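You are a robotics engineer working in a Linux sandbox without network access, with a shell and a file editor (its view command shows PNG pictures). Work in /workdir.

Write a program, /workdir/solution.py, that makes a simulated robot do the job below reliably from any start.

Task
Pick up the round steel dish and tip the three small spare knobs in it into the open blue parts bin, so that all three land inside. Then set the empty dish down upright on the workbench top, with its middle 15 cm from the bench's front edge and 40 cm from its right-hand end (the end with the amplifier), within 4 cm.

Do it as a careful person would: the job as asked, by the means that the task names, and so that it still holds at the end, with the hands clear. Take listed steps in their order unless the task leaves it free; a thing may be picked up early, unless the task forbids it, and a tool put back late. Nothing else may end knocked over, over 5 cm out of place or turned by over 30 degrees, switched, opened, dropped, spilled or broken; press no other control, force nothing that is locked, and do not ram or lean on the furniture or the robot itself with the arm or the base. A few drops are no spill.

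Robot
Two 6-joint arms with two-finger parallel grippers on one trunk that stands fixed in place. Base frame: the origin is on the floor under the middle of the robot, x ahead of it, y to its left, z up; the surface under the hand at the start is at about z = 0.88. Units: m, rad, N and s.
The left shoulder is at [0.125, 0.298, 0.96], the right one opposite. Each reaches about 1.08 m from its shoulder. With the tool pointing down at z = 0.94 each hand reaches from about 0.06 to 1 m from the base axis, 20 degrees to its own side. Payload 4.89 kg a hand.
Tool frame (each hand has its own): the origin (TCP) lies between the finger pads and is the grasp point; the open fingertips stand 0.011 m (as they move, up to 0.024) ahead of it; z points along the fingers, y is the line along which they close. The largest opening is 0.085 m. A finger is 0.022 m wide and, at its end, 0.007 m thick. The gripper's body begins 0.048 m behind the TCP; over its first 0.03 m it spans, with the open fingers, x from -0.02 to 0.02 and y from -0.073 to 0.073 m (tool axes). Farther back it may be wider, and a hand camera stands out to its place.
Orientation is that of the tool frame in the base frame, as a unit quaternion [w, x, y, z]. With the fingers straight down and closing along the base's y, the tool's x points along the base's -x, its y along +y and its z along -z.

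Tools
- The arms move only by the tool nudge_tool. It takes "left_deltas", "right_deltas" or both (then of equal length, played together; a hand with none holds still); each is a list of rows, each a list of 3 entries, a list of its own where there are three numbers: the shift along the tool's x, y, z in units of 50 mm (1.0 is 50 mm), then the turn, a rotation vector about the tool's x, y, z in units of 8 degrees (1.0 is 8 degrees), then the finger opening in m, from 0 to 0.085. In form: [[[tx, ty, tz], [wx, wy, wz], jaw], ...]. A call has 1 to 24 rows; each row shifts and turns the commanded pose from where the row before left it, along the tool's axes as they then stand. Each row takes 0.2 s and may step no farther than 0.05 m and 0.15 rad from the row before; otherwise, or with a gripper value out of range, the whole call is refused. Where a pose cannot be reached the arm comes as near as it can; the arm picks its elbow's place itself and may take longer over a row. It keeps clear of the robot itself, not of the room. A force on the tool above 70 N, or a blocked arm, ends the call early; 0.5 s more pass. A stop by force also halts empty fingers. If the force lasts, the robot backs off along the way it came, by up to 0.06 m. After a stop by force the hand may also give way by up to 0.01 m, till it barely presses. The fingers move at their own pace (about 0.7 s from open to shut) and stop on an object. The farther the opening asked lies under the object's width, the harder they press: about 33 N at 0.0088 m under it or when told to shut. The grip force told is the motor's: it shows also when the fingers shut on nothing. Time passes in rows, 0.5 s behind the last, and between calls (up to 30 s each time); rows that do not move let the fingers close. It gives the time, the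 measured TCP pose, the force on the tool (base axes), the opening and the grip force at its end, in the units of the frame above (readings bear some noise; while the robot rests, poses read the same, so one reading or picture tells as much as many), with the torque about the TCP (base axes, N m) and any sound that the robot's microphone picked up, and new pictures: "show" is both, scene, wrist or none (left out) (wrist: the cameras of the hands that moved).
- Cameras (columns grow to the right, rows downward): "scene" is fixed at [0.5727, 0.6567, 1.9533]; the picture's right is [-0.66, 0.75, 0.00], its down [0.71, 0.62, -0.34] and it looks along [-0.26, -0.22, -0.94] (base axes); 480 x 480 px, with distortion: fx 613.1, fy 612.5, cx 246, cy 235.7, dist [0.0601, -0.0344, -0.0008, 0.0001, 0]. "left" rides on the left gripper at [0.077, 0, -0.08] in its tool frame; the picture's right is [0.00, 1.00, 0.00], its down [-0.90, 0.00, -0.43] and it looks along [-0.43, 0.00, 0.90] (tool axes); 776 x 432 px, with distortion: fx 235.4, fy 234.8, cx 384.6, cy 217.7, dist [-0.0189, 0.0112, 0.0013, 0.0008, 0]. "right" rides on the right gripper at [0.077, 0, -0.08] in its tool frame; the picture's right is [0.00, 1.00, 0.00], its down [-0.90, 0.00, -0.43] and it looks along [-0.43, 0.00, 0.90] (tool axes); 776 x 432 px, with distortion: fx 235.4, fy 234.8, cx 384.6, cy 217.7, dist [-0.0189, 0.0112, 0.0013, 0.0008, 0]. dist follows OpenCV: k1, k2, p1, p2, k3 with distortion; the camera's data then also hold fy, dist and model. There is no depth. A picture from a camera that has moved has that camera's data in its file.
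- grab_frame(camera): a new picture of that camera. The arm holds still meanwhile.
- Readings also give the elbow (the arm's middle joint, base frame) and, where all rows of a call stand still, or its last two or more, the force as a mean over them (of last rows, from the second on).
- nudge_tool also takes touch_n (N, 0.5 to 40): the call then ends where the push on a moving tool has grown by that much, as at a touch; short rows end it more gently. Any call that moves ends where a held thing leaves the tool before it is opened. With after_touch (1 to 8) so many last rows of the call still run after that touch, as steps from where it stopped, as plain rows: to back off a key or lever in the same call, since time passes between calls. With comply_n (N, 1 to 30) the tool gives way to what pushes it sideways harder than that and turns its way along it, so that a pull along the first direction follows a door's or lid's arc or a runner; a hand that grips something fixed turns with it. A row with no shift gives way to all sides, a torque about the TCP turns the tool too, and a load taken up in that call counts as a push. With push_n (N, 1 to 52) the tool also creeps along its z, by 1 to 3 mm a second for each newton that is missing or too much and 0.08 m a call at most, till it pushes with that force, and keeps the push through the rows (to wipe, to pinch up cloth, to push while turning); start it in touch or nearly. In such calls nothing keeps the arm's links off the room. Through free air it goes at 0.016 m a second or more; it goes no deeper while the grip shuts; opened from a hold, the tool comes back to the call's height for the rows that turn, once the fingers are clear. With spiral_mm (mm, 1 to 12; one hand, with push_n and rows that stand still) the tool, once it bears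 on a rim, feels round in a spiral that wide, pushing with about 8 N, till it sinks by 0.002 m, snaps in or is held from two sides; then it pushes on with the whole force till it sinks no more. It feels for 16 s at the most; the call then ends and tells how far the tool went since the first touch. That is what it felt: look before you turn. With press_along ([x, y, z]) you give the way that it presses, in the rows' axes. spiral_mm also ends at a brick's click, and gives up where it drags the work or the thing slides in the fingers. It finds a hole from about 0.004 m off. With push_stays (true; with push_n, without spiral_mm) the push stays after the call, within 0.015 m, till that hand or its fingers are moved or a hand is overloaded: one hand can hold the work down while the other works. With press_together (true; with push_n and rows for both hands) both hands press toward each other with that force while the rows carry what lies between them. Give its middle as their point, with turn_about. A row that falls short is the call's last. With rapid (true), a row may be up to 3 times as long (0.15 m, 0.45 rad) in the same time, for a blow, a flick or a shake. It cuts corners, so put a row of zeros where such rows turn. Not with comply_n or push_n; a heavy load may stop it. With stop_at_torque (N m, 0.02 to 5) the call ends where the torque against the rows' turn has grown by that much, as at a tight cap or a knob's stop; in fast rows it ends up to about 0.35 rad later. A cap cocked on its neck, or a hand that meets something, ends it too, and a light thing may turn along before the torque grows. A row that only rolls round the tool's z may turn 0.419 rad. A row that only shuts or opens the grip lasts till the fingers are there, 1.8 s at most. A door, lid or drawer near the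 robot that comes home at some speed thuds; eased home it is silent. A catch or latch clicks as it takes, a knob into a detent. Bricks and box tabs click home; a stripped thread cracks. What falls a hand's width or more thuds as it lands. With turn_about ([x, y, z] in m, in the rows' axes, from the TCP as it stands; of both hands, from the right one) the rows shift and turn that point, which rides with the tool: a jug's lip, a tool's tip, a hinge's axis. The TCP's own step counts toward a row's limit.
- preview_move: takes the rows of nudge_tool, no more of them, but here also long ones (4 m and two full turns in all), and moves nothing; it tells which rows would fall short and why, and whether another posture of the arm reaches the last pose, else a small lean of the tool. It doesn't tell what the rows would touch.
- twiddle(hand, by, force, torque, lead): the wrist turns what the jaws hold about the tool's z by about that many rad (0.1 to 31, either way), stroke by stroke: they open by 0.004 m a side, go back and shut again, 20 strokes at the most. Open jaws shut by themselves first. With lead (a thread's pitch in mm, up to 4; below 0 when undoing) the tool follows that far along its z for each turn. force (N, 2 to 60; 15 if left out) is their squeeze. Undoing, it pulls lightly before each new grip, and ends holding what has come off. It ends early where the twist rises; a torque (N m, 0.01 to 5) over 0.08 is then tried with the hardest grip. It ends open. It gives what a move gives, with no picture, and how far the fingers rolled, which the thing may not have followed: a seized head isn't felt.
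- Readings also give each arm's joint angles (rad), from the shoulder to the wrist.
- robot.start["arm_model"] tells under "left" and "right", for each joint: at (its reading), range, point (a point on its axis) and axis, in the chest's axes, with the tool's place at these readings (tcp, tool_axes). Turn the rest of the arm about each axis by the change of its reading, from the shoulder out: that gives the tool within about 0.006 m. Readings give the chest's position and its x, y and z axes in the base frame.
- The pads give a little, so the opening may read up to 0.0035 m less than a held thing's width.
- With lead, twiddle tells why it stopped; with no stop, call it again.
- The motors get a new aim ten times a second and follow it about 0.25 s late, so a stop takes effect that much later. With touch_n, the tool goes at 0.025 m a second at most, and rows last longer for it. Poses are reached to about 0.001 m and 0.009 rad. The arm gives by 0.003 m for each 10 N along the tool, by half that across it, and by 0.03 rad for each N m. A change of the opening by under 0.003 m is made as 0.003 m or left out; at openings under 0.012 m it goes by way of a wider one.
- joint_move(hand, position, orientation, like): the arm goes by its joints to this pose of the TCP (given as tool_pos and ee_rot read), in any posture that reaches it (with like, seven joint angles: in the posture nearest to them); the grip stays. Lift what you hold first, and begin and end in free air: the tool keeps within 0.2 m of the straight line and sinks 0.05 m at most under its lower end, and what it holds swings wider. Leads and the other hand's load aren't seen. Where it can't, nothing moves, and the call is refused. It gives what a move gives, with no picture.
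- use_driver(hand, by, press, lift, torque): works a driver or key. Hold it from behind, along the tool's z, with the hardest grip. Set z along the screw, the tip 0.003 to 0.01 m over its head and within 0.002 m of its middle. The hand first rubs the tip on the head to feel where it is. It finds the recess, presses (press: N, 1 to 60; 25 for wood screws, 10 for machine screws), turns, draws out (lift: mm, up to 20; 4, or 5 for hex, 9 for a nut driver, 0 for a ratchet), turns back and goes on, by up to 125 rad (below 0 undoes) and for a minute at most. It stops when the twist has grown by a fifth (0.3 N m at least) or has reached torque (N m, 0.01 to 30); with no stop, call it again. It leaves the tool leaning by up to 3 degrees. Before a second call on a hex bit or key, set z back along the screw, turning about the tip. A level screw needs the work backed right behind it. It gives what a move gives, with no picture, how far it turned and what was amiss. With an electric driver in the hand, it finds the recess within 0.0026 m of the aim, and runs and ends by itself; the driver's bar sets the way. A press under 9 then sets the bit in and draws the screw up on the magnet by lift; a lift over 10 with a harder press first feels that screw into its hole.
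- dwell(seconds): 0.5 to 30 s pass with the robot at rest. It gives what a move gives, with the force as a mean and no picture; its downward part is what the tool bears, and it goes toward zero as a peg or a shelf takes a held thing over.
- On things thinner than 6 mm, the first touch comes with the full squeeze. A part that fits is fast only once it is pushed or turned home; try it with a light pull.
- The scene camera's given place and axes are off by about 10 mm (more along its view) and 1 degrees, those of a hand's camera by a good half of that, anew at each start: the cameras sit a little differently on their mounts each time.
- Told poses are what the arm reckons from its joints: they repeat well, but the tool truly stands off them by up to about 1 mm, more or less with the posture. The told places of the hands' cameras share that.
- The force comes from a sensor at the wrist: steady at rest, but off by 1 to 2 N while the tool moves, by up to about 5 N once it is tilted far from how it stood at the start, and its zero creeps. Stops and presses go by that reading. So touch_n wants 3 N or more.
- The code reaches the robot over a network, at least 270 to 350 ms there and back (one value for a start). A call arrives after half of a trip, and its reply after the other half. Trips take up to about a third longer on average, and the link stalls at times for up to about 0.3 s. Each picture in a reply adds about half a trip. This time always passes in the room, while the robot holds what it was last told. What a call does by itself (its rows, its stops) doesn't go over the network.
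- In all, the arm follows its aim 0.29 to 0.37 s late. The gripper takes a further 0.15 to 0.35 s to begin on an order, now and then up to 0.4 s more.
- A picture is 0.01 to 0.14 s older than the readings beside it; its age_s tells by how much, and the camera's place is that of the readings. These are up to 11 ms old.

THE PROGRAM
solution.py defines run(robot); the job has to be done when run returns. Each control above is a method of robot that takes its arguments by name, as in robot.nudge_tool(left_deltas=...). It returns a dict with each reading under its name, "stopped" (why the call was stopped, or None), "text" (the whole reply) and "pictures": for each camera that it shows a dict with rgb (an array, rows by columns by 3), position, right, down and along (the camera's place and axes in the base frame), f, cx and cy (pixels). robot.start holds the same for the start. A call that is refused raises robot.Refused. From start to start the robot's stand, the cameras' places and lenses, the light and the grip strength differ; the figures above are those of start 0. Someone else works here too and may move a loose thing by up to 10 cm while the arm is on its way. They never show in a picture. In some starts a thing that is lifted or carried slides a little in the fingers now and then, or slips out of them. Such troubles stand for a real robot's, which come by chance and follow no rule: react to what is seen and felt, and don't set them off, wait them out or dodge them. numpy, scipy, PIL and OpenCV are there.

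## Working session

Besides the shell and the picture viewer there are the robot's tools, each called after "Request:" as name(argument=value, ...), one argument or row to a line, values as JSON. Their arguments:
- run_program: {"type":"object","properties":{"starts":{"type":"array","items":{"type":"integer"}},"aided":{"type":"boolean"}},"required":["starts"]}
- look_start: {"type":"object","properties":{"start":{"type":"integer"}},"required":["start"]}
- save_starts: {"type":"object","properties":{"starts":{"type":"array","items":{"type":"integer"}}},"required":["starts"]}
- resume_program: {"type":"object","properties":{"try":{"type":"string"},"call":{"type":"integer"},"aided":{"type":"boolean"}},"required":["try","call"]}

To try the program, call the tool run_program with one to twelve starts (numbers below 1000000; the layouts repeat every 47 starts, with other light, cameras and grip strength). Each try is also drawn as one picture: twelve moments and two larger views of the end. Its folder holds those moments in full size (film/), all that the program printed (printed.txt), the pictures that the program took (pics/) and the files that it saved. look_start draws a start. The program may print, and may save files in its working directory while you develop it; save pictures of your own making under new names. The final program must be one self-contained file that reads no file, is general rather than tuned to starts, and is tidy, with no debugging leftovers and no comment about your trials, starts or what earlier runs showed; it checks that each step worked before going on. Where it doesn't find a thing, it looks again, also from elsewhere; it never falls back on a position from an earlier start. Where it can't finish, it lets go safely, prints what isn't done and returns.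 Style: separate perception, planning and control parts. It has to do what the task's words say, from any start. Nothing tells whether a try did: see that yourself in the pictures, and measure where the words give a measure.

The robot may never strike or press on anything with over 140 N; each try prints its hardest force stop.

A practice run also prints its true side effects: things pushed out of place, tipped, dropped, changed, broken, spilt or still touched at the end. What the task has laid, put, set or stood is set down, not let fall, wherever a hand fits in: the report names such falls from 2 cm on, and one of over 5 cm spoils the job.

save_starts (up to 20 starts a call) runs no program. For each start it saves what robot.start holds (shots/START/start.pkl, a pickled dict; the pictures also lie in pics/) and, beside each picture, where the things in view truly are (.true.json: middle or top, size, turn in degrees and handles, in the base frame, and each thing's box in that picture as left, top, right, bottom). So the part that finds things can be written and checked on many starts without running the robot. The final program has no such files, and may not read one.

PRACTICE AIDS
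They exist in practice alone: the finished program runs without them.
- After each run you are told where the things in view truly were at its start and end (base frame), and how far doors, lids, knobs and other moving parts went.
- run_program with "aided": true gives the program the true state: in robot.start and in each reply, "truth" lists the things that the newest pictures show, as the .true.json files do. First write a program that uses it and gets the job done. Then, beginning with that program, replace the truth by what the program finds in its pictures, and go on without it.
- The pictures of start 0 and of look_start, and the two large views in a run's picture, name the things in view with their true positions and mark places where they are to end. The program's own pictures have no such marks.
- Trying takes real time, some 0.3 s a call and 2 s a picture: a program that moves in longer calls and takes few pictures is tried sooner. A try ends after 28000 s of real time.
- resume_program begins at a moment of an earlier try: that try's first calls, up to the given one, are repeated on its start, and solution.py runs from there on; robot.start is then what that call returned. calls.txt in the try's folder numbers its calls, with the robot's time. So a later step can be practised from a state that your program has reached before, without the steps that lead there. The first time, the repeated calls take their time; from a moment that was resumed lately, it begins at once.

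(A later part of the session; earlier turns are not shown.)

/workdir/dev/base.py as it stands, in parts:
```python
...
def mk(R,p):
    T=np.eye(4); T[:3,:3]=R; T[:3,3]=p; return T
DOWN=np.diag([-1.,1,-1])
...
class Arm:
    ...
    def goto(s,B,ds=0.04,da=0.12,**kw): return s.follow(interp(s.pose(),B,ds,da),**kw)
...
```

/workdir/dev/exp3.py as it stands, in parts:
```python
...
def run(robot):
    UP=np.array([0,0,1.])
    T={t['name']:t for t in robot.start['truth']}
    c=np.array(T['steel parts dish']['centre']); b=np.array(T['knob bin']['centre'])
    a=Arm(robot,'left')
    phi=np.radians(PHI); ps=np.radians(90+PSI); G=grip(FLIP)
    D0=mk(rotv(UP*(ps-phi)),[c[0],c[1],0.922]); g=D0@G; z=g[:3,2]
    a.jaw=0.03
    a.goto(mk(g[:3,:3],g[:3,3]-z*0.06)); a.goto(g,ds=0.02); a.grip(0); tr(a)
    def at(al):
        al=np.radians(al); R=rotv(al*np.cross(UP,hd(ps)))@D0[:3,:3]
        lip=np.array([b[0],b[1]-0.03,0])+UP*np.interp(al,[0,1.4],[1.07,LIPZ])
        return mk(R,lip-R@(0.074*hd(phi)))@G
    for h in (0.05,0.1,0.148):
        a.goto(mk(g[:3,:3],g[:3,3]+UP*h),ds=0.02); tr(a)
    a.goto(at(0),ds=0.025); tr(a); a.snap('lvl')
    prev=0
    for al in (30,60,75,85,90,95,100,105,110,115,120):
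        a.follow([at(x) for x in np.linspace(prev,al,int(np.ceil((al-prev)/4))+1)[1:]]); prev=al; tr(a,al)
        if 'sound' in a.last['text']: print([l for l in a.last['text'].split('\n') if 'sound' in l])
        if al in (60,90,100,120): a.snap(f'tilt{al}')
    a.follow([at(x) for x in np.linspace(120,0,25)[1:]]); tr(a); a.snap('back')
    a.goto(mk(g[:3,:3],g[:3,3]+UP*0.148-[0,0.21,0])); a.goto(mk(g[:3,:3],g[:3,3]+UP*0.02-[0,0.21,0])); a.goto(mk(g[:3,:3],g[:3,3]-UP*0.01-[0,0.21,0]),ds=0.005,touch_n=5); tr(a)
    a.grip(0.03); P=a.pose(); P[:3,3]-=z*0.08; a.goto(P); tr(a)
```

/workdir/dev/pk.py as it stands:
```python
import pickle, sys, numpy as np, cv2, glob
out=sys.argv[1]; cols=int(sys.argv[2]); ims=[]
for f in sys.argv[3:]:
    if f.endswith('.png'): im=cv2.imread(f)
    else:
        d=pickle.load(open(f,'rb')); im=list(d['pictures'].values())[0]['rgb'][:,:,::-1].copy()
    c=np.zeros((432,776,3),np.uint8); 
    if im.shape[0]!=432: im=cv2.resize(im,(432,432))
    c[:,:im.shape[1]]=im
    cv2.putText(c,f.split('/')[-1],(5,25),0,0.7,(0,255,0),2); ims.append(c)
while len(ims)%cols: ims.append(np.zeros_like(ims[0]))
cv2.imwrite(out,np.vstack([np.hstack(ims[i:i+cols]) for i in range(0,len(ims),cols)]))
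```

```bash
cd /workdir; for s in 0 3; do echo START $s; python3 - <<E
import re
for l in open('runs/005_start$s/printed.txt'):
    if l.startswith('t '): print(re.sub(r' err .*? F ',' F ',l.strip())[:200])
    elif l.startswith('     ') and '[(' in l: print(re.sub(r"\('knob .*?\), ",'',l.rstrip()).replace("'",'').replace(', ',',')[:260])
    elif 'sound' in l: print(l[:200])
E
done; R=runs/005_start0;  python3 dev/pk.py dev/a.png 2 $R/0*.pkl
```

```text
START 0
t 2.7 pos [0.4399 0.3578 0.9763] F [0.3, -0.7, -0.4] T [0.11, 0.0, -0.02] open 0.0304 0.0 None
t 4.3 pos [0.4408 0.3783 0.9203] F [0.3, -0.5, 0.0] T [0.08, 0.0, 0.0] open 0.0304 0.0 None
t 6.2 pos [0.4407 0.3784 0.9205] F [-0.3, -0.1, 0.2] T [0.1, -0.02, 0.08] open 0.0053 31.2 None
       [(steel,[0.44,0.45,0.901],0,-90.0),(white,[0.44,0.475,0.901],0,-90.0),(black,[0.46,0.43,0.901],0,-90.0),(cream,[0.42,0.43,0.901],0,-90.0),(brown,[0.45,0.67,0.891],0,-90.0),(gold ,[0.45,0.75,0.891],0,-90.0)]
t 8.4 pos [0.4404 0.3788 0.97  ] F [0.5, 2.2, 0.4] T [0.24, 0.02, -0.01] open 0.0053 29.5 None
       [(steel,[0.44,0.452,0.943],1,-91.0),(white,[0.441,0.501,0.942],1,-107.0),(black,[0.465,0.493,0.942],1,-85.0),(cream,[0.416,0.495,0.943],1,-112.0),(brown,[0.45,0.67,0.891],0,-90.0),(gold ,[0.45,0.75,0.891],0,-90.0)]
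t 10.6 pos [0.4405 0.3773 1.0206] F [0.2, -0.1, -3.9] T [-0.15, -0.01, -0.01] open 0.0053 31.3 None
       [(steel,[0.44,0.451,0.994],1,-91.0),(white,[0.441,0.5,0.994],1,-107.0),(black,[0.465,0.492,0.994],1,-85.0),(cream,[0.416,0.494,0.994],1,-112.0),(brown,[0.45,0.67,0.891],0,-90.0),(gold ,[0.45,0.75,0.891],0,-90.0)]
t 12.8 pos [0.4399 0.3778 1.0678] F [0.2, -0.4, -3.6] T [-0.13, -0.01, -0.02] open 0.0053 31.5 None
       [(steel,[0.439,0.451,1.042],1,-90.0),(white,[0.439,0.501,1.042],1,-107.0),(black,[0.464,0.492,1.042],1,-84.0),(cream,[0.415,0.494,1.042],1,-112.0),(brown,[0.45,0.67,0.891],0,-90.0),(gold ,[0.45,0.75,0.891],0,-90.0)]
t 15.6 pos [0.4499 0.5237 1.0684] F [0.2, -0.7, -3.4] T [-0.11, -0.01, -0.02] open 0.0053 31.2 None
       [(steel,[0.45,0.597,1.042],1,-90.0),(white,[0.45,0.646,1.041],1,-107.0),(black,[0.474,0.638,1.041],1,-84.0),(cream,[0.425,0.64,1.042],1,-112.0),(brown,[0.45,0.67,0.891],0,-90.0),(gold ,[0.45,0.75,0.891],0,-90.0)]
t 19.4 pos [0.4499 0.543  1.1147] F [0.0, -0.3, -3.6] T [-0.13, 0.0, 0.01] open 0.0053 31.6 None
      30 [(steel,[0.45,0.593,1.055],30,-91.0),(white,[0.45,0.637,1.03],30,-109.0),(black,[0.474,0.631,1.033],30,-84.0),(cream,[0.426,0.631,1.034],30,-115.0),(brown,[0.45,0.67,0.891],0,-90.0),(gold ,[0.45,0.75,0.891],0,-90.0)]
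t 22.5 pos [0.4503 0.5954 1.1433] F [0.8, -0.3, -2.5] T [0.04, 0.11, -0.02] open 0.0053 31.2 None
      60 [(steel,[0.45,0.61,1.066],60,-91.0),(white,[0.451,0.635,1.023],60,-120.0),(black,[0.474,0.631,1.028],60,-78.0),(cream,[0.427,0.632,1.028],60,-129.0),(brown,[0.45,0.67,0.891],0,-90.0),(gold ,[0.45,0.75,0.891],0,-90.0)]
t 25.3 pos [0.45   0.6308 1.1444] F [0.9, -0.7, -2.9] T [0.11, 0.1, -0.04] open 0.0053 31.6 None
      75 [(steel,[0.45,0.625,1.066],75,-91.0),(white,[0.45,0.651,1.014],104,136.0),(black,[0.473,0.646,1.02],104,102.0),(cream,[0.427,0.646,1.02],104,159.0),(brown,[0.45,0.67,0.891],0,-90.0),(gold ,[0.45,0.75,0.891],0,-90.0)]
t 27.5 pos [0.4498 0.6552 1.145 ] F [0.5, -0.6, -3.0] T [0.11, 0.07, -0.01] open 0.0053 31.3 None
      85 [(steel,[0.451,0.636,1.069],85,-99.0),(white,[0.451,0.654,1.013],114,123.0),(black,[0.474,0.649,1.02],114,98.0),(cream,[0.428,0.649,1.02],113,146.0),(brown,[0.45,0.67,0.891],0,-90.0),(gold ,[0.45,0.75,0.891],0,-90.0)]
t 29.5 pos [0.4506 0.6681 1.1463] F [0.6, -1.3, -3.3] T [0.11, 0.05, -0.03] open 0.0053 30.8 None
      90 [(steel,[0.451,0.643,1.072],90,-134.0),(white,[0.451,0.671,1.009],132,114.0),(black,[0.473,0.661,1.018],118,99.0),(cream,[0.429,0.661,1.018],118,146.0),(brown,[0.45,0.67,0.891],0,-90.0),(gold ,[0.45,0.75,0.891],0,-90.0)]
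t 32.0 pos [0.4501 0.6809 1.1454] F [0.9, -1.0, -3.3] T [0.08, 0.06, -0.08] open 0.0053 31.2 None
      95 [(steel,[0.45,0.649,1.074],95,95.0),(white,[0.505,0.608,0.895],99,30.0),(black,[0.504,0.684,0.891],0,-112.0),(cream,[0.466,0.689,0.891],0,-70.0),(brown,[0.459,0.665,0.891],0,-73.0),(gold ,[0.45,0.75,0.891],0,-90.0)]
t 33.9 pos [0.4494 0.6933 1.1438] F [0.8, -1.1, -3.2] T [0.11, 0.04, -0.05] open 0.0053 31.7 None
      100 [(steel,[0.45,0.656,1.075],99,94.0),(white,[0.505,0.608,0.895],99,30.0),(black,[0.504,0.684,0.891],0,-112.0),(cream,[0.466,0.689,0.891],0,-70.0),(brown,[0.459,0.665,0.891],0,-73.0),(gold ,[0.45,0.75,0.891],0,-90.0)]
t 36.5 pos [0.4502 0.7063 1.1416] F [1.2, -1.7, -3.3] T [0.11, 0.02, -0.11] open 0.0053 30.9 None
      105 [(steel,[0.451,0.662,1.076],104,92.0),(white,[0.505,0.608,0.895],99,30.0),(black,[0.504,0.684,0.891],0,-112.0),(cream,[0.466,0.689,0.891],0,-70.0),(brown,[0.459,0.665,0.891],0,-73.0),(gold ,[0.45,0.75,0.891],0,-90.0)]
t 38.5 pos [0.4499 0.7181 1.1375] F [1.2, -1.9, -2.9] T [0.16, 0.02, -0.13] open 0.0053 31.8 None
      110 [(steel,[0.451,0.669,1.077],109,92.0),(white,[0.505,0.608,0.895],99,30.0),(black,[0.504,0.684,0.891],0,-112.0),(cream,[0.466,0.689,0.891],0,-70.0),(gold ,[0.45,0.75,0.891],0,-90.0),(brown,[0.459,0.665,0.891],0,-73.0)]
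t 40.5 pos [0.4503 0.7296 1.1327] F [0.9, -1.9, -3.3] T [0.09, 0.0, -0.07] open 0.0053 31.1 None
      115 [(steel,[0.451,0.676,1.076],114,92.0),(white,[0.505,0.608,0.895],99,30.0),(black,[0.504,0.684,0.891],0,-112.0),(cream,[0.466,0.689,0.891],0,-70.0),(gold ,[0.45,0.75,0.891],0,-90.0),(brown,[0.459,0.665,0.891],0,-73.0)]
t 42.6 pos [0.4504 0.742  1.1269] F [1.3, -2.5, -3.5] T [0.07, -0.04, -0.12] open 0.0053 31.1 None
      120 [(steel,[0.45,0.683,1.075],119,91.0),(white,[0.505,0.608,0.895],99,30.0),(black,[0.504,0.684,0.891],0,-112.0),(cream,[0.466,0.689,0.891],0,-70.0),(gold ,[0.45,0.75,0.891],0,-90.0),(brown,[0.459,0.665,0.891],0,-73.0)]
t 49.4 pos [0.4487 0.5236 1.0685] F [0.2, -0.1, -3.4] T [-0.15, -0.01, -0.01] open 0.0053 31.7 None
       [(steel,[0.449,0.597,1.042],1,-91.0),(white,[0.505,0.608,0.895],99,30.0),(black,[0.504,0.684,0.891],0,-112.0),(cream,[0.466,0.689,0.891],0,-70.0),(brown,[0.459,0.665,0.891],0,-73.0),(gold ,[0.45,0.75,0.891],0,-90.0)]
t 52.9 pos [0.4422 0.2549 1.0652] F [0.1, -0.3, -3.0] T [-0.18, 0.0, -0.03] open 0.0053 31.0 None
t 54.0 pos [0.4422 0.2537 1.064 ] F [0.3, -0.2, -3.2] T [-0.15, 0.02, -0.01] open 0.0053 31.1 None
START 3
t 3.0 pos [0.4395 0.4081 0.9767] F [-1.2, -0.8, 0.8] T [0.07, -0.14, -0.05] open 0.0297 0.1 None
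t 4.8 pos [0.4402 0.4283 0.9206] F [-0.4, -0.3, 0.9] T [-0.01, -0.03, 0.0] open 0.0297 0.1 None
t 6.5 pos [0.4402 0.4283 0.9206] F [-0.7, -0.2, 0.9] T [-0.01, -0.05, 0.08] open 0.0053 26.3 None
       [(steel,[0.44,0.5,0.901],0,-90.0),(white,[0.44,0.525,0.901],0,-90.0),(black,[0.46,0.48,0.901],0,-90.0),(cream,[0.42,0.48,0.901],0,-90.0),(brown,[0.45,0.72,0.891],0,-90.0),(gold ,[0.45,0.8,0.891],0,-90.0)]
t 8.8 pos [0.4399 0.4283 0.9693] F [-1.1, -0.9, -3.1] T [-0.11, -0.11, -0.04] open 0.0053 26.1 None
       [(steel,[0.44,0.5,0.949],0,-90.0),(white,[0.44,0.525,0.949],0,-90.0),(black,[0.46,0.48,0.95],0,-90.0),(cream,[0.42,0.48,0.95],0,-90.0),(brown,[0.45,0.72,0.891],0,-90.0),(gold ,[0.45,0.8,0.891],0,-90.0)]
t 10.9 pos [0.4405 0.427  1.02  ] F [-0.1, -0.3, -3.8] T [-0.17, 0.01, 0.01] open 0.0053 26.8 None
       [(steel,[0.44,0.499,1.001],0,-90.0),(white,[0.44,0.524,1.001],0,-90.0),(black,[0.46,0.479,1.001],0,-90.0),(cream,[0.42,0.479,1.001],0,-90.0),(brown,[0.45,0.72,0.891],0,-90.0),(gold ,[0.45,0.8,0.891],0,-90.0)]
t 13.1 pos [0.4391 0.4283 1.0681] F [-0.6, -0.4, -2.5] T [-0.2, -0.04, -0.02] open 0.0053 26.5 None
       [(steel,[0.439,0.5,1.048],0,-90.0),(white,[0.439,0.525,1.048],0,-90.0),(black,[0.459,0.48,1.049],0,-90.0),(cream,[0.419,0.48,1.049],0,-90.0),(brown,[0.45,0.72,0.891],0,-90.0),(gold ,[0.45,0.8,0.891],0,-90.0)]
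t 15.8 pos [0.45   0.5745 1.0678] F [-0.1, -0.9, -2.7] T [-0.13, 0.03, 0.01] open 0.0053 26.4 None
       [(steel,[0.45,0.646,1.048],1,-90.0),(white,[0.45,0.671,1.048],1,-90.0),(black,[0.47,0.626,1.048],1,-90.0),(cream,[0.43,0.626,1.048],1,-90.0),(brown,[0.45,0.72,0.891],0,-90.0),(gold ,[0.45,0.8,0.891],0,-90.0)]
t 19.4 pos [0.4514 0.5922 1.1155] F [-0.1, 0.8, -3.2] T [-0.28, -0.05, 0.01] open 0.0053 26.1 None
      30 [(steel,[0.452,0.644,1.062],31,-90.0),(white,[0.452,0.688,1.037],31,-84.0),(black,[0.476,0.682,1.04],31,-59.0),(cream,[0.428,0.682,1.04],31,-117.0),(brown,[0.45,0.72,0.891],0,-90.0),(gold ,[0.45,0.8,0.891],0,-90.0)]
t 22.5 pos [0.4491 0.6456 1.1434] F [-0.4, 1.7, -2.3] T [-0.2, -0.12, 0.06] open 0.0053 26.7 None
      60 [(steel,[0.449,0.665,1.071],60,-89.0),(white,[0.448,0.69,1.028],60,-80.0),(black,[0.472,0.687,1.033],60,-44.0),(cream,[0.425,0.687,1.034],60,-131.0),(brown,[0.45,0.72,0.891],0,-90.0),(gold ,[0.45,0.8,0.891],0,-90.0)]
t 25.4 pos [0.4506 0.6804 1.1439] F [-0.1, 2.1, -1.7] T [-0.07, -0.12, 0.04] open 0.0053 26.7 None
      75 [(steel,[0.451,0.68,1.069],75,-91.0),(white,[0.451,0.702,1.017],105,79.0),(black,[0.475,0.699,1.023],105,25.0),(cream,[0.428,0.699,1.023],106,142.0),(brown,[0.45,0.72,0.891],0,-90.0),(gold ,[0.45,0.8,0.891],0,-90.0)]
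t 27.5 pos [0.4501 0.7059 1.1451] F [-0.3, 1.8, -1.7] T [0.05, -0.15, 0.05] open 0.0053 26.6 None
      85 [(steel,[0.45,0.692,1.071],85,-90.0),(white,[0.45,0.705,1.017],115,83.0),(black,[0.474,0.703,1.023],115,43.0),(cream,[0.427,0.705,1.022],118,117.0),(brown,[0.45,0.72,0.891],0,-90.0),(gold ,[0.45,0.8,0.891],0,-90.0)]
t 29.5 pos [0.4496 0.7176 1.1461] F [0.4, 2.8, -1.3] T [0.09, -0.11, -0.03] open 0.0053 26.1 None
      90 [(steel,[0.45,0.698,1.074],90,-100.0),(white,[0.449,0.721,1.013],121,81.0),(black,[0.472,0.715,1.02],119,61.0),(cream,[0.463,0.839,0.898],55,-97.0),(brown,[0.45,0.72,0.891],0,-90.0),(gold ,[0.45,0.8,0.891],0,-90.0)]
t 31.9 pos [0.4498 0.7309 1.1455] F [0.1, 2.6, -0.7] T [0.23, -0.15, -0.01] open 0.0053 27.1 None
      95 [(steel,[0.45,0.705,1.075],95,93.0),(white,[0.491,0.715,0.895],99,-12.0),(black,[0.483,0.755,0.895],99,26.0),(cream,[0.48,0.816,0.891],0,-67.0),(brown,[0.45,0.72,0.891],0,-90.0),(gold ,[0.45,0.8,0.891],0,-90.0)]
t 33.9 pos [0.4503 0.7442 1.1438] F [-0.3, 3.0, -0.6] T [0.27, -0.16, 0.06] open 0.0053 26.3 None
      100 [(steel,[0.451,0.712,1.077],100,90.0),(white,[0.491,0.715,0.895],99,-12.0),(black,[0.483,0.755,0.895],99,26.0),(cream,[0.48,0.816,0.891],0,-67.0),(brown,[0.45,0.72,0.891],0,-90.0),(gold ,[0.45,0.8,0.891],0,-90.0)]
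t 36.4 pos [0.4501 0.7556 1.1412] F [-0.2, 2.9, 0.1] T [0.44, -0.13, 0.05] open 0.0053 26.6 None
      105 [(steel,[0.45,0.719,1.076],104,90.0),(white,[0.491,0.715,0.895],99,-12.0),(black,[0.483,0.755,0.895],99,26.0),(cream,[0.48,0.816,0.891],0,-67.0),(brown,[0.45,0.72,0.891],0,-90.0),(gold ,[0.45,0.8,0.891],0,-90.0)]
t 38.3 pos [0.4501 0.7683 1.138 ] F [0.8, 2.8, 0.3] T [0.5, -0.14, -0.1] open 0.0053 26.8 None
      110 [(steel,[0.45,0.726,1.077],109,90.0),(white,[0.491,0.715,0.895],99,-12.0),(black,[0.483,0.755,0.895],99,26.0),(cream,[0.48,0.816,0.891],0,-67.0),(gold ,[0.45,0.8,0.891],0,-90.0),(brown,[0.45,0.72,0.891],0,-90.0)]
t 40.2 pos [0.4502 0.7792 1.1329] F [1.4, 2.9, 0.6] T [0.6, -0.18, -0.16] open 0.0053 26.5 None
      115 [(steel,[0.451,0.731,1.075],114,95.0),(white,[0.491,0.715,0.895],99,-12.0),(black,[0.483,0.755,0.895],99,26.0),(cream,[0.48,0.816,0.891],0,-67.0),(gold ,[0.45,0.8,0.891],0,-90.0),(brown,[0.45,0.72,0.891],0,-90.0)]
t 42.4 pos [0.4498 0.7922 1.127 ] F [0.4, 3.0, 0.2] T [0.56, -0.17, -0.04] open 0.0053 26.4 None
      120 [(steel,[0.45,0.739,1.074],119,94.0),(white,[0.491,0.715,0.895],99,-12.0),(black,[0.483,0.755,0.895],99,26.0),(cream,[0.48,0.816,0.891],0,-67.0),(gold ,[0.45,0.8,0.891],0,-90.0),(brown,[0.45,0.72,0.891],0,-90.0)]
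t 49.6 pos [0.4498 0.5731 1.0694] F [0.1, -0.8, -2.9] T [-0.11, 0.05, 0.01] open 0.0039 24.5 None
       [(steel,[0.45,0.646,1.045],6,-97.0),(white,[0.491,0.715,0.895],99,-12.0),(black,[0.483,0.755,0.895],99,26.0),(cream,[0.48,0.816,0.891],0,-67.0),(brown,[0.45,0.72,0.891],0,-90.0),(gold ,[0.45,0.8,0.891],0,-90.0)]
t 53.5 pos [0.4398 0.2184 1.0664] F [-0.1, -1.2, -2.5] T [-0.09, 0.02, -0.01] open 0.0028 23.8 None
t 55.2 pos [0.4402 0.2179 0.9405] F [-0.2, -0.3, -2.0] T [-0.22, 0.01, 0.0] open 0.0028 23.2 None
t 56.8 pos [0.4407 0.2174 0.9354] F [-0.6, -0.4, -1.9] T [-0.05, -0.11, -0.03] open 0.0028 23.9 stopped in row 4 (left hand): the force on the tool changed by as much as was asked; the commanded pose 
       [(steel,[0.442,0.293,0.904],4,-101.0),(white,[0.491,0.715,0.895],99,-12.0),(black,[0.483,0.755,0.895],99,26.0),(cream,[0.48,0.816,0.891],0,-67.0)]
t 59.1 pos [0.4403 0.2181 0.9353] F [-0.6, -1.2, 0.0] T [0.16, -0.05, -0.02] open 0.0299 0.1 None
t 60.7 pos [0.4397 0.1911 1.0106] F [0.0, -0.3, 0.6] T [0.02, 0.03, -0.01] open 0.0299 0.0 None
       [(steel,[0.44,0.293,0.901],0,-101.0),(white,[0.491,0.715,0.895],99,-12.0),(black,[0.483,0.755,0.895],99,26.0),(cream,[0.48,0.816,0.891],0,-67.0)]
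```

View /workdir/dev/a.png

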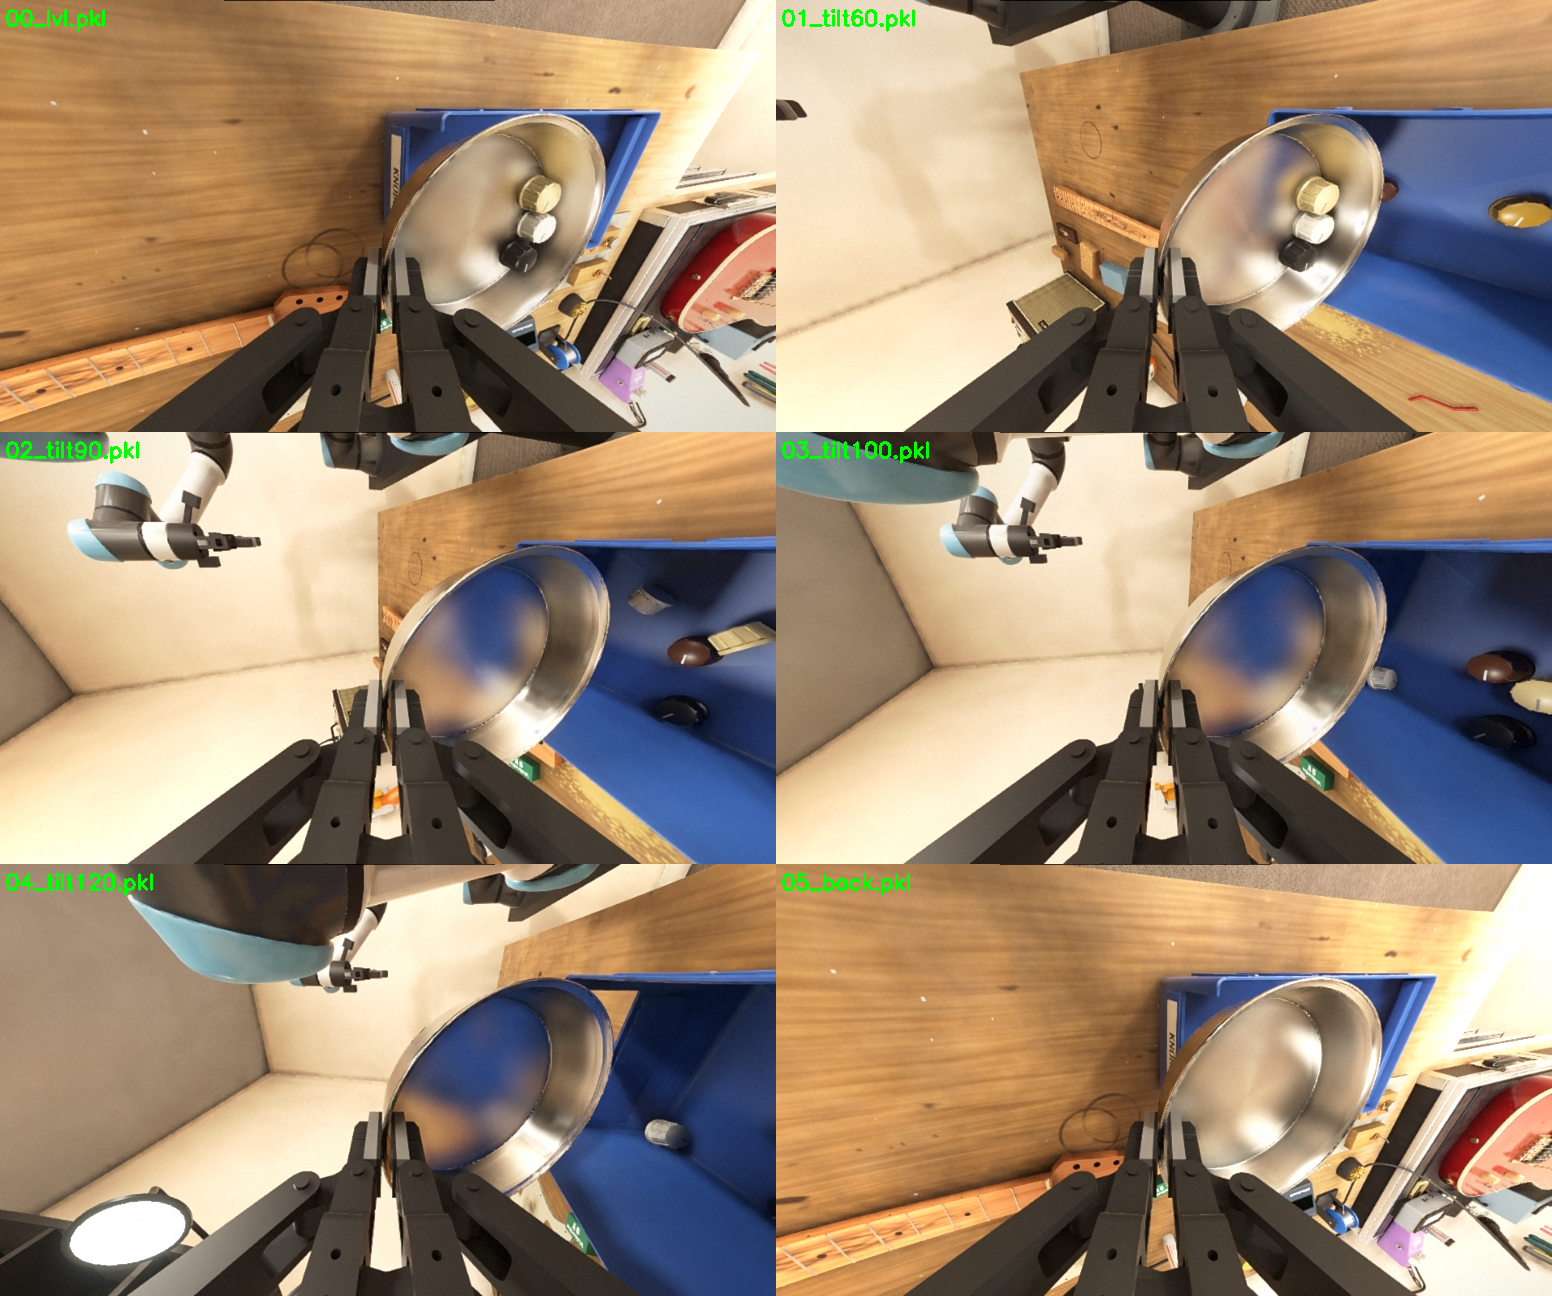

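```bash
cd /workdir; python3 - <<'E'
s=open('dev/exp3.py').read()
s=s.replace("    a=Arm(robot,'left')\n","""    o=Arm(robot,'right'); o.goto(mk(DOWN,[0.40,-0.42,1.28]))
    if TESTREACH:
        o.goto(mk(DOWN,[0.85,-0.42,1.45])); print(o.last['text']); o.goto(mk(DOWN,[0.95,-0.42,1.55]));print(o.last['text'][:300]); o.goto(mk(DOWN,[0.6,-0.42,1.3]))
        print(robot.preview_move(right_deltas=[[[-10,0,-5],[0,0,0],0.08],[[10,0,5],[0,0,0],0.08]]))
        print(robot.preview_move(right_deltas=[[[1,0,0],[0,0,0],0.08]]))
        o.goto(mk(DOWN,[0.40,-0.42,1.28]))
    a=Arm(robot,'left')
""").replace("b[1]-0.03","b[1]+LIPU").replace("(30,60,75,85,90,95,100,105,110,115,120)","(30,60,80,105)").replace("np.linspace(120,0,25)","np.linspace(105,0,25)").replace("if al in (60,90,100,120)","if al in (60,105)").replace("for h in (0.05,0.1,0.148)","for h in (0.148,)")
open('dev/exp4.py','w').write(s)
E
(cat dev/base.py; echo "PHI=-90;PSI=0;FLIP=1;LIPZ=1.02;LIPU=-0.045;TESTREACH=1"; cat dev/exp4.py) > solution.py
cat > dev/show.py <<'E'
import re,sys
for f in sys.argv[1:]:
  print('##',f)
  for l in open(f+'/printed.txt'):
    if l.startswith('t '): print(re.sub(r' err .*? F ',' F ',l.strip())[:200])
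    elif l.startswith('     ') and '[(' in l: print(re.sub(r"\('knob .*?\), ",'',l.rstrip()).replace("'",'').replace(', ',',')[:260])
    elif 'sound' in l: print(l[:200])
E
```

```text
(no output)
```

Request:
run_program(
  starts=[3,5,8],
  aided=true,
)

```text
start 3: the program ran to its end; ended at 57 s after 36 calls; force stops 0; side effects: none; picture: runs/006_start3/film.png
truly, at the start (base frame, m): steel parts dish middle [0.44, 0.5, 0.901], turned -90.0 degrees; knob bin middle [0.45, 0.75, 0.942], turned 0.0 degrees; white spare knob middle [0.44, 0.525, 0.901], turned -90.0 degrees; black spare knob middle [0.46, 0.48, 0.901], turned -90.0 degrees; cream spare knob middle [0.42, 0.48, 0.901], turned -90.0 degrees; workbench top top [0.735, 0.61, 0.88], turned -90.0 degrees
truly, at the end (base frame, m): steel parts dish middle [0.44, 0.29, 0.901], turned -90.0 degrees; knob bin middle [0.45, 0.75, 0.942], turned 0.0 degrees; white spare knob middle [0.458, 0.848, 0.895], turned -108.0 degrees; black spare knob middle [0.471, 0.823, 0.895], turned 57.0 degrees; cream spare knob middle [0.506, 0.798, 0.895], turned 84.0 degrees; workbench top top [0.735, 0.61, 0.88], turned -90.0 degrees; spare guitar neck middle [0.628, 0.341, 0.89], turned -90.0 degrees; second bench drawer middle [0.485, 0.18, 0.615], slid to 0.0 (shut 0.0, open 0.36)
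truly, parts that move: battery test key slides from 0 (shut) to 2 (open) mm: -0 at the start, -0 to -0 on the way, -0 at the end; second bench drawer slides from 0 (shut) to 360 (open) mm: 0 at the start, 0 to 0 on the way, 0 at the end
.881], 0), ('red p', [0.614, 0.895, 0.881], 0), ('green', [0.691, 0.628, 0.888], 0), ('wire ', [0.682, 0.84, 0.882], 0), ('desol', [0.642, 0.964, 0.884], 0), ('batte', [0.772, 0.705, 0.909], None)]
t 44.6 pos [0.3778 0.6319 1.0681] err [-0.0004  0.0009 -0.    ] [-0.28 -0.11 -0.15] F [0.9, -0.6, -1.9] T [0.04, 0.4, 0.03] open 0.0028 23.5 None
       [('steel', [0.449, 0.632, 1.049], 0, -90.0), ('knob ', [0.45, 0.75, 0.942], 0, 0.0), ('white', [0.458, 0.848, 0.895], 99, -108.0), ('black', [0.471, 0.823, 0.895], 99, 57.0), ('cream', [0.506, 0.798, 0.895], 99, 84.0), ('brown', [0.45, 0.72, 0.891], 0, -90.0), ('gold ', [0.446, 0.812, 0.891], 0, -88.0)]
back [('steel', [0.449, 0.631, 1.049], 0), ('knob ', [0.45, 0.75, 0.942], 0), ('white', [0.458, 0.848, 0.895], 99), ('black', [0.471, 0.823, 0.895], 99), ('cream', [0.506, 0.798, 0.895], 99), ('brown', [0.45, 0.72, 0.891], 0), ('gold ', [0.446, 0.812, 0.891], 0), ('green', [0.691, 0.628, 0.888], 0), ('blue ', [0.61, 0.859, 0.881], 0), ('red p', [0.614, 0.895, 0.881], 0), ('wire ', [0.682, 0.84, 0.882], 0), ('batte', [0.772, 0.705, 0.909], None), ('spare', [0.628, 0.341, 0.89], 0)]
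t 48.4 pos [0.3686 0.2885 1.0662] err [ 0.0004 -0.0015 -0.0019] [0.13 0.33 0.02] F [0.4, -0.2, -2.8] T [-0.05, 0.31, -0.01] open 0.0028 24.0 None
t 50.2 pos [0.3684 0.2906 0.9409] err [0.0002 0.0006 0.0008] [-0.19  0.01  0.08] F [0.4, -0.6, -2.7] T [0.02, 0.28, 0.05] open 0.0028 23.9 None
t 52.4 pos [0.369  0.2898 0.9202] err [ 0.0008 -0.0002  0.0101] [-0.11  0.09  0.07] F [0.1, 0.5, -1.2] T [-0.12, 0.17, -0.02] open 0.0028 23.5 stopped in row 7 (left hand): the force on the tool changed by as much as was asked; the commanded pose now lies on the row's line, as far along as the tool got
       [('steel', [0.44, 0.29, 0.901], 0, -90.0), ('knob ', [0.45, 0.75, 0.942], 0, 0.0), ('white', [0.458, 0.848, 0.895], 99, -108.0), ('black', [0.471, 0.823, 0.895], 99, 57.0), ('cream', [0.506, 0.798, 0.895], 99, 84.0), ('brown', [0.45, 0.72, 0.891], 0, -90.0)]
t 54.5 pos [0.369  0.2898 0.9202] err [0. 0. 0.] [-0.08 -0.08  0.01] F [0.3, 0.5, 1.2] T [-0.1, 0.13, -0.01] open 0.0299 0.1 None
t 55.9 pos [0.3413 0.2901 0.9956] err [-0.0003  0.0003  0.0002] [ 0.24 -0.08  0.01] F [0.4, -0.4, 0.3] T [0.01, 0.09, 0.0] open 0.0299 0.1 None
       [('steel', [0.44, 0.29, 0.901], 0, -90.0), ('knob ', [0.45, 0.75, 0.942], 0, 0.0), ('white', [0.458, 0.848, 0.895], 99, -108.0), ('black', [0.471, 0.823, 0.895], 99, 57.0), ('cream', [0.506, 0.798, 0.895], 99, 84.0)]

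start 5: the program ran to its end; ended at 57 s after 36 calls; force stops 0; side effects: none; picture: runs/006_start5/film.png
truly, at the start (base frame, m): steel parts dish middle [0.44, 0.45, 0.901], turned -90.0 degrees; knob bin middle [0.45, 0.7, 0.942], turned 0.0 degrees; white spare knob middle [0.44, 0.475, 0.901], turned -90.0 degrees; black spare knob middle [0.46, 0.43, 0.901], turned -90.0 degrees; cream spare knob middle [0.42, 0.43, 0.901], turned -90.0 degrees; workbench top top [0.735, 0.56, 0.88], turned -90.0 degrees
truly, at the end (base frame, m): steel parts dish middle [0.44, 0.241, 0.901], turned -90.0 degrees; knob bin middle [0.45, 0.7, 0.942], turned 0.0 degrees; white spare knob middle [0.455, 0.693, 0.895], turned 38.0 degrees; black spare knob middle [0.399, 0.62, 0.891], turned -121.0 degrees; cream spare knob middle [0.43, 0.794, 0.891], turned -122.0 degrees; workbench top top [0.735, 0.56, 0.88], turned -90.0 degrees; spare guitar neck middle [0.628, 0.291, 0.89], turned -90.0 degrees; brown spare knob middle [0.45, 0.662, 0.891], turned -89.0 degrees
truly, parts that move: battery test key slides from 0 (shut) to 2 (open) mm: -0 at the start, -0 to -0 on the way, -0 at the end
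1], 0), ('green', [0.691, 0.578, 0.888], 0), ('wire ', [0.682, 0.79, 0.882], 0), ('desol', [0.642, 0.914, 0.884], 0), ('batte', [0.772, 0.655, 0.909], None)]
t 44.9 pos [0.3779 0.581  1.0685] err [-0.0003  0.      0.0004] [-0.12 -0.21  0.2 ] F [0.6, -0.8, -2.0] T [0.12, 0.34, 0.02] open 0.0029 39.5 None
       [('steel', [0.45, 0.581, 1.05], 0, -90.0), ('knob ', [0.45, 0.7, 0.942], 0, 0.0), ('white', [0.455, 0.693, 0.895], 99, 38.0), ('black', [0.399, 0.62, 0.891], 180, -121.0), ('cream', [0.43, 0.794, 0.891], 0, -122.0), ('brown', [0.45, 0.662, 0.891], 0, -89.0), ('gold ', [0.45, 0.75, 0.891], 0, -90.0)]
back [('steel', [0.45, 0.581, 1.05], 0), ('knob ', [0.45, 0.7, 0.942], 0), ('white', [0.455, 0.693, 0.895], 99), ('black', [0.399, 0.62, 0.891], 180), ('cream', [0.43, 0.794, 0.891], 0), ('brown', [0.45, 0.662, 0.891], 0), ('gold ', [0.45, 0.75, 0.891], 0), ('green', [0.691, 0.578, 0.888], 0), ('blue ', [0.61, 0.809, 0.881], 0), ('red p', [0.614, 0.845, 0.881], 0), ('wire ', [0.682, 0.79, 0.882], 0), ('batte', [0.772, 0.655, 0.909], None), ('spare', [0.628, 0.291, 0.89], 0)]
t 48.7 pos [0.3675 0.2397 1.0671] err [-0.0007 -0.0003 -0.001 ] [ 0.05  0.04 -0.25] F [-0.1, -0.6, -2.4] T [0.11, 0.21, 0.0] open 0.0029 39.2 None
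t 50.4 pos [0.3676 0.2398 0.9397] err [-0.0006 -0.0002 -0.0004] [ 0.05  0.04 -0.25] F [0.2, -0.8, -2.0] T [0.11, 0.28, 0.0] open 0.0029 39.8 None
t 52.5 pos [0.3681 0.2408 0.9201] err [-0.0001  0.0008  0.01  ] [0.13 0.17 0.05] F [0.0, -0.7, -1.6] T [0.11, 0.16, 0.0] open 0.0029 39.0 stopped in row 6 (left hand): the force on the tool changed by as much as was asked; the commanded pose now lies on the row's line, as far along as the tool got
       [('steel', [0.44, 0.241, 0.901], 0, -90.0), ('knob ', [0.45, 0.7, 0.942], 0, 0.0), ('white', [0.455, 0.693, 0.895], 99, 38.0), ('black', [0.399, 0.62, 0.891], 180, -121.0), ('cream', [0.43, 0.794, 0.891], 0, -122.0), ('brown', [0.45, 0.662, 0.891], 0, -89.0)]
t 54.6 pos [0.3681 0.2408 0.9202] err [0.     0.     0.0001] [0. 0. 0.] F [-0.4, -0.6, 0.6] T [0.09, -0.04, -0.01] open 0.0299 0.1 None
t 56.0 pos [0.3408 0.2403 0.9954] err [ 0.0001 -0.0005  0.    ] [-0.16  0.03  0.16] F [0.6, -0.9, 0.0] T [0.13, 0.08, 0.01] open 0.0299 0.0 None
       [('steel', [0.44, 0.241, 0.901], 0, -90.0), ('knob ', [0.45, 0.7, 0.942], 0, 0.0), ('white', [0.455, 0.693, 0.895], 99, 38.0), ('black', [0.399, 0.62, 0.891], 180, -121.0), ('cream', [0.43, 0.794, 0.891], 0, -122.0), ('brown', [0.45, 0.662, 0.891], 0, -89.0)]

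start 8: the program ran to its end; ended at 56 s after 36 calls; force stops 0; side effects: none; picture: runs/006_start8/film.png
truly, at the start (base frame, m): steel parts dish middle [0.44, 0.5, 0.901], turned -90.0 degrees; knob bin middle [0.45, 0.75, 0.942], turned 0.0 degrees; white spare knob middle [0.44, 0.525, 0.901], turned -90.0 degrees; black spare knob middle [0.46, 0.48, 0.901], turned -90.0 degrees; cream spare knob middle [0.42, 0.48, 0.901], turned -90.0 degrees; workbench top top [0.735, 0.61, 0.88], turned -90.0 degrees
truly, at the end (base frame, m): steel parts dish middle [0.439, 0.291, 0.901], turned -90.0 degrees; knob bin middle [0.45, 0.75, 0.942], turned 0.0 degrees; white spare knob middle [0.434, 0.787, 0.891], turned -21.0 degrees; black spare knob middle [0.503, 0.842, 0.895], turned -170.0 degrees; cream spare knob middle [0.455, 0.754, 0.891], turned -89.0 degrees; workbench top top [0.735, 0.61, 0.88], turned -90.0 degrees; spare guitar neck middle [0.628, 0.341, 0.89], turned -90.0 degrees; second bench drawer middle [0.485, 0.18, 0.615], slid to 0.0 (shut 0.0, open 0.36)
truly, parts that move: battery test key slides from 0 (shut) to 2 (open) mm: -0 at the start, -0 to -0 on the way, -0 at the end; second bench drawer slides from 0 (shut) to 360 (open) mm: 0 at the start, 0 to 0 on the way, 0 at the end
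1], 0), ('blue ', [0.61, 0.859, 0.881], 0), ('red p', [0.614, 0.895, 0.881], 0), ('green', [0.69, 0.629, 0.888], 0), ('wire ', [0.682, 0.84, 0.882], 0), ('batte', [0.772, 0.705, 0.909], None)]
t 44.0 pos [0.3786 0.6308 1.0682] err [ 0.0004 -0.0002  0.0001] [-0.04  0.    0.  ] F [0.7, -0.7, -2.4] T [0.07, 0.34, 0.05] open 0.0027 22.7 None
       [('steel', [0.449, 0.63, 1.049], 0, -90.0), ('knob ', [0.45, 0.75, 0.942], 0, 0.0), ('white', [0.434, 0.787, 0.891], 0, -21.0), ('black', [0.503, 0.842, 0.895], 99, -170.0), ('cream', [0.455, 0.754, 0.891], 0, -89.0), ('brown', [0.45, 0.716, 0.891], 0, -90.0), ('gold ', [0.452, 0.804, 0.891], 0, -94.0)]
back [('steel', [0.449, 0.63, 1.049], 0), ('knob ', [0.45, 0.75, 0.942], 0), ('white', [0.434, 0.787, 0.891], 0), ('black', [0.503, 0.842, 0.895], 99), ('cream', [0.455, 0.754, 0.891], 0), ('brown', [0.45, 0.716, 0.891], 0), ('gold ', [0.452, 0.804, 0.891], 0), ('green', [0.69, 0.629, 0.888], 0), ('blue ', [0.61, 0.859, 0.881], 0), ('red p', [0.614, 0.895, 0.881], 0), ('wire ', [0.682, 0.84, 0.882], 0), ('batte', [0.772, 0.705, 0.909], None), ('spare', [0.628, 0.341, 0.89], 0)]
t 47.7 pos [0.3681 0.2898 1.0669] err [-0.0001 -0.0002 -0.0012] [-0.11  0.23 -0.12] F [0.6, -0.9, -2.5] T [0.09, 0.33, 0.03] open 0.0027 22.6 None
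t 49.5 pos [0.3678 0.2895 0.9401] err [-0.0004 -0.0005 -0.    ] [-0.03 -0.15  0.11] F [0.9, -0.6, -1.7] T [0.06, 0.4, 0.03] open 0.0027 22.8 None
t 51.6 pos [0.3684 0.2906 0.9205] err [0.0002 0.0006 0.0104] [ 0.13 -0.15  0.11] F [0.9, -0.8, -2.2] T [0.04, 0.33, 0.04] open 0.0027 23.0 stopped in row 6 (left hand): the force on the tool changed by as much as was asked; the commanded pose now lies on the row's line, as far along as the tool got
       [('steel', [0.439, 0.291, 0.901], 0, -90.0), ('knob ', [0.45, 0.75, 0.942], 0, 0.0), ('white', [0.434, 0.787, 0.891], 0, -21.0), ('black', [0.503, 0.842, 0.895], 99, -170.0), ('cream', [0.455, 0.754, 0.891], 0, -89.0), ('brown', [0.45, 0.716, 0.891], 0, -90.0)]
t 53.7 pos [0.3684 0.2905 0.9206] err [ 0.     -0.0001  0.0001] [0. 0. 0.] F [0.6, -0.5, 0.4] T [0.04, 0.13, 0.02] open 0.03 0.0 None
t 55.0 pos [0.3409 0.2895 0.995 ] err [-0.0001 -0.001  -0.0008] [-0.25 -0.09 -0.07] F [0.9, -1.2, 0.5] T [0.12, 0.16, 0.03] open 0.03 0.0 None
       [('steel', [0.439, 0.291, 0.901], 0, -90.0), ('knob ', [0.45, 0.75, 0.942], 0, 0.0), ('white', [0.434, 0.787, 0.891], 0, -21.0), ('black', [0.503, 0.842, 0.895], 99, -170.0), ('cream', [0.455, 0.754, 0.891], 0, -89.0)]
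```

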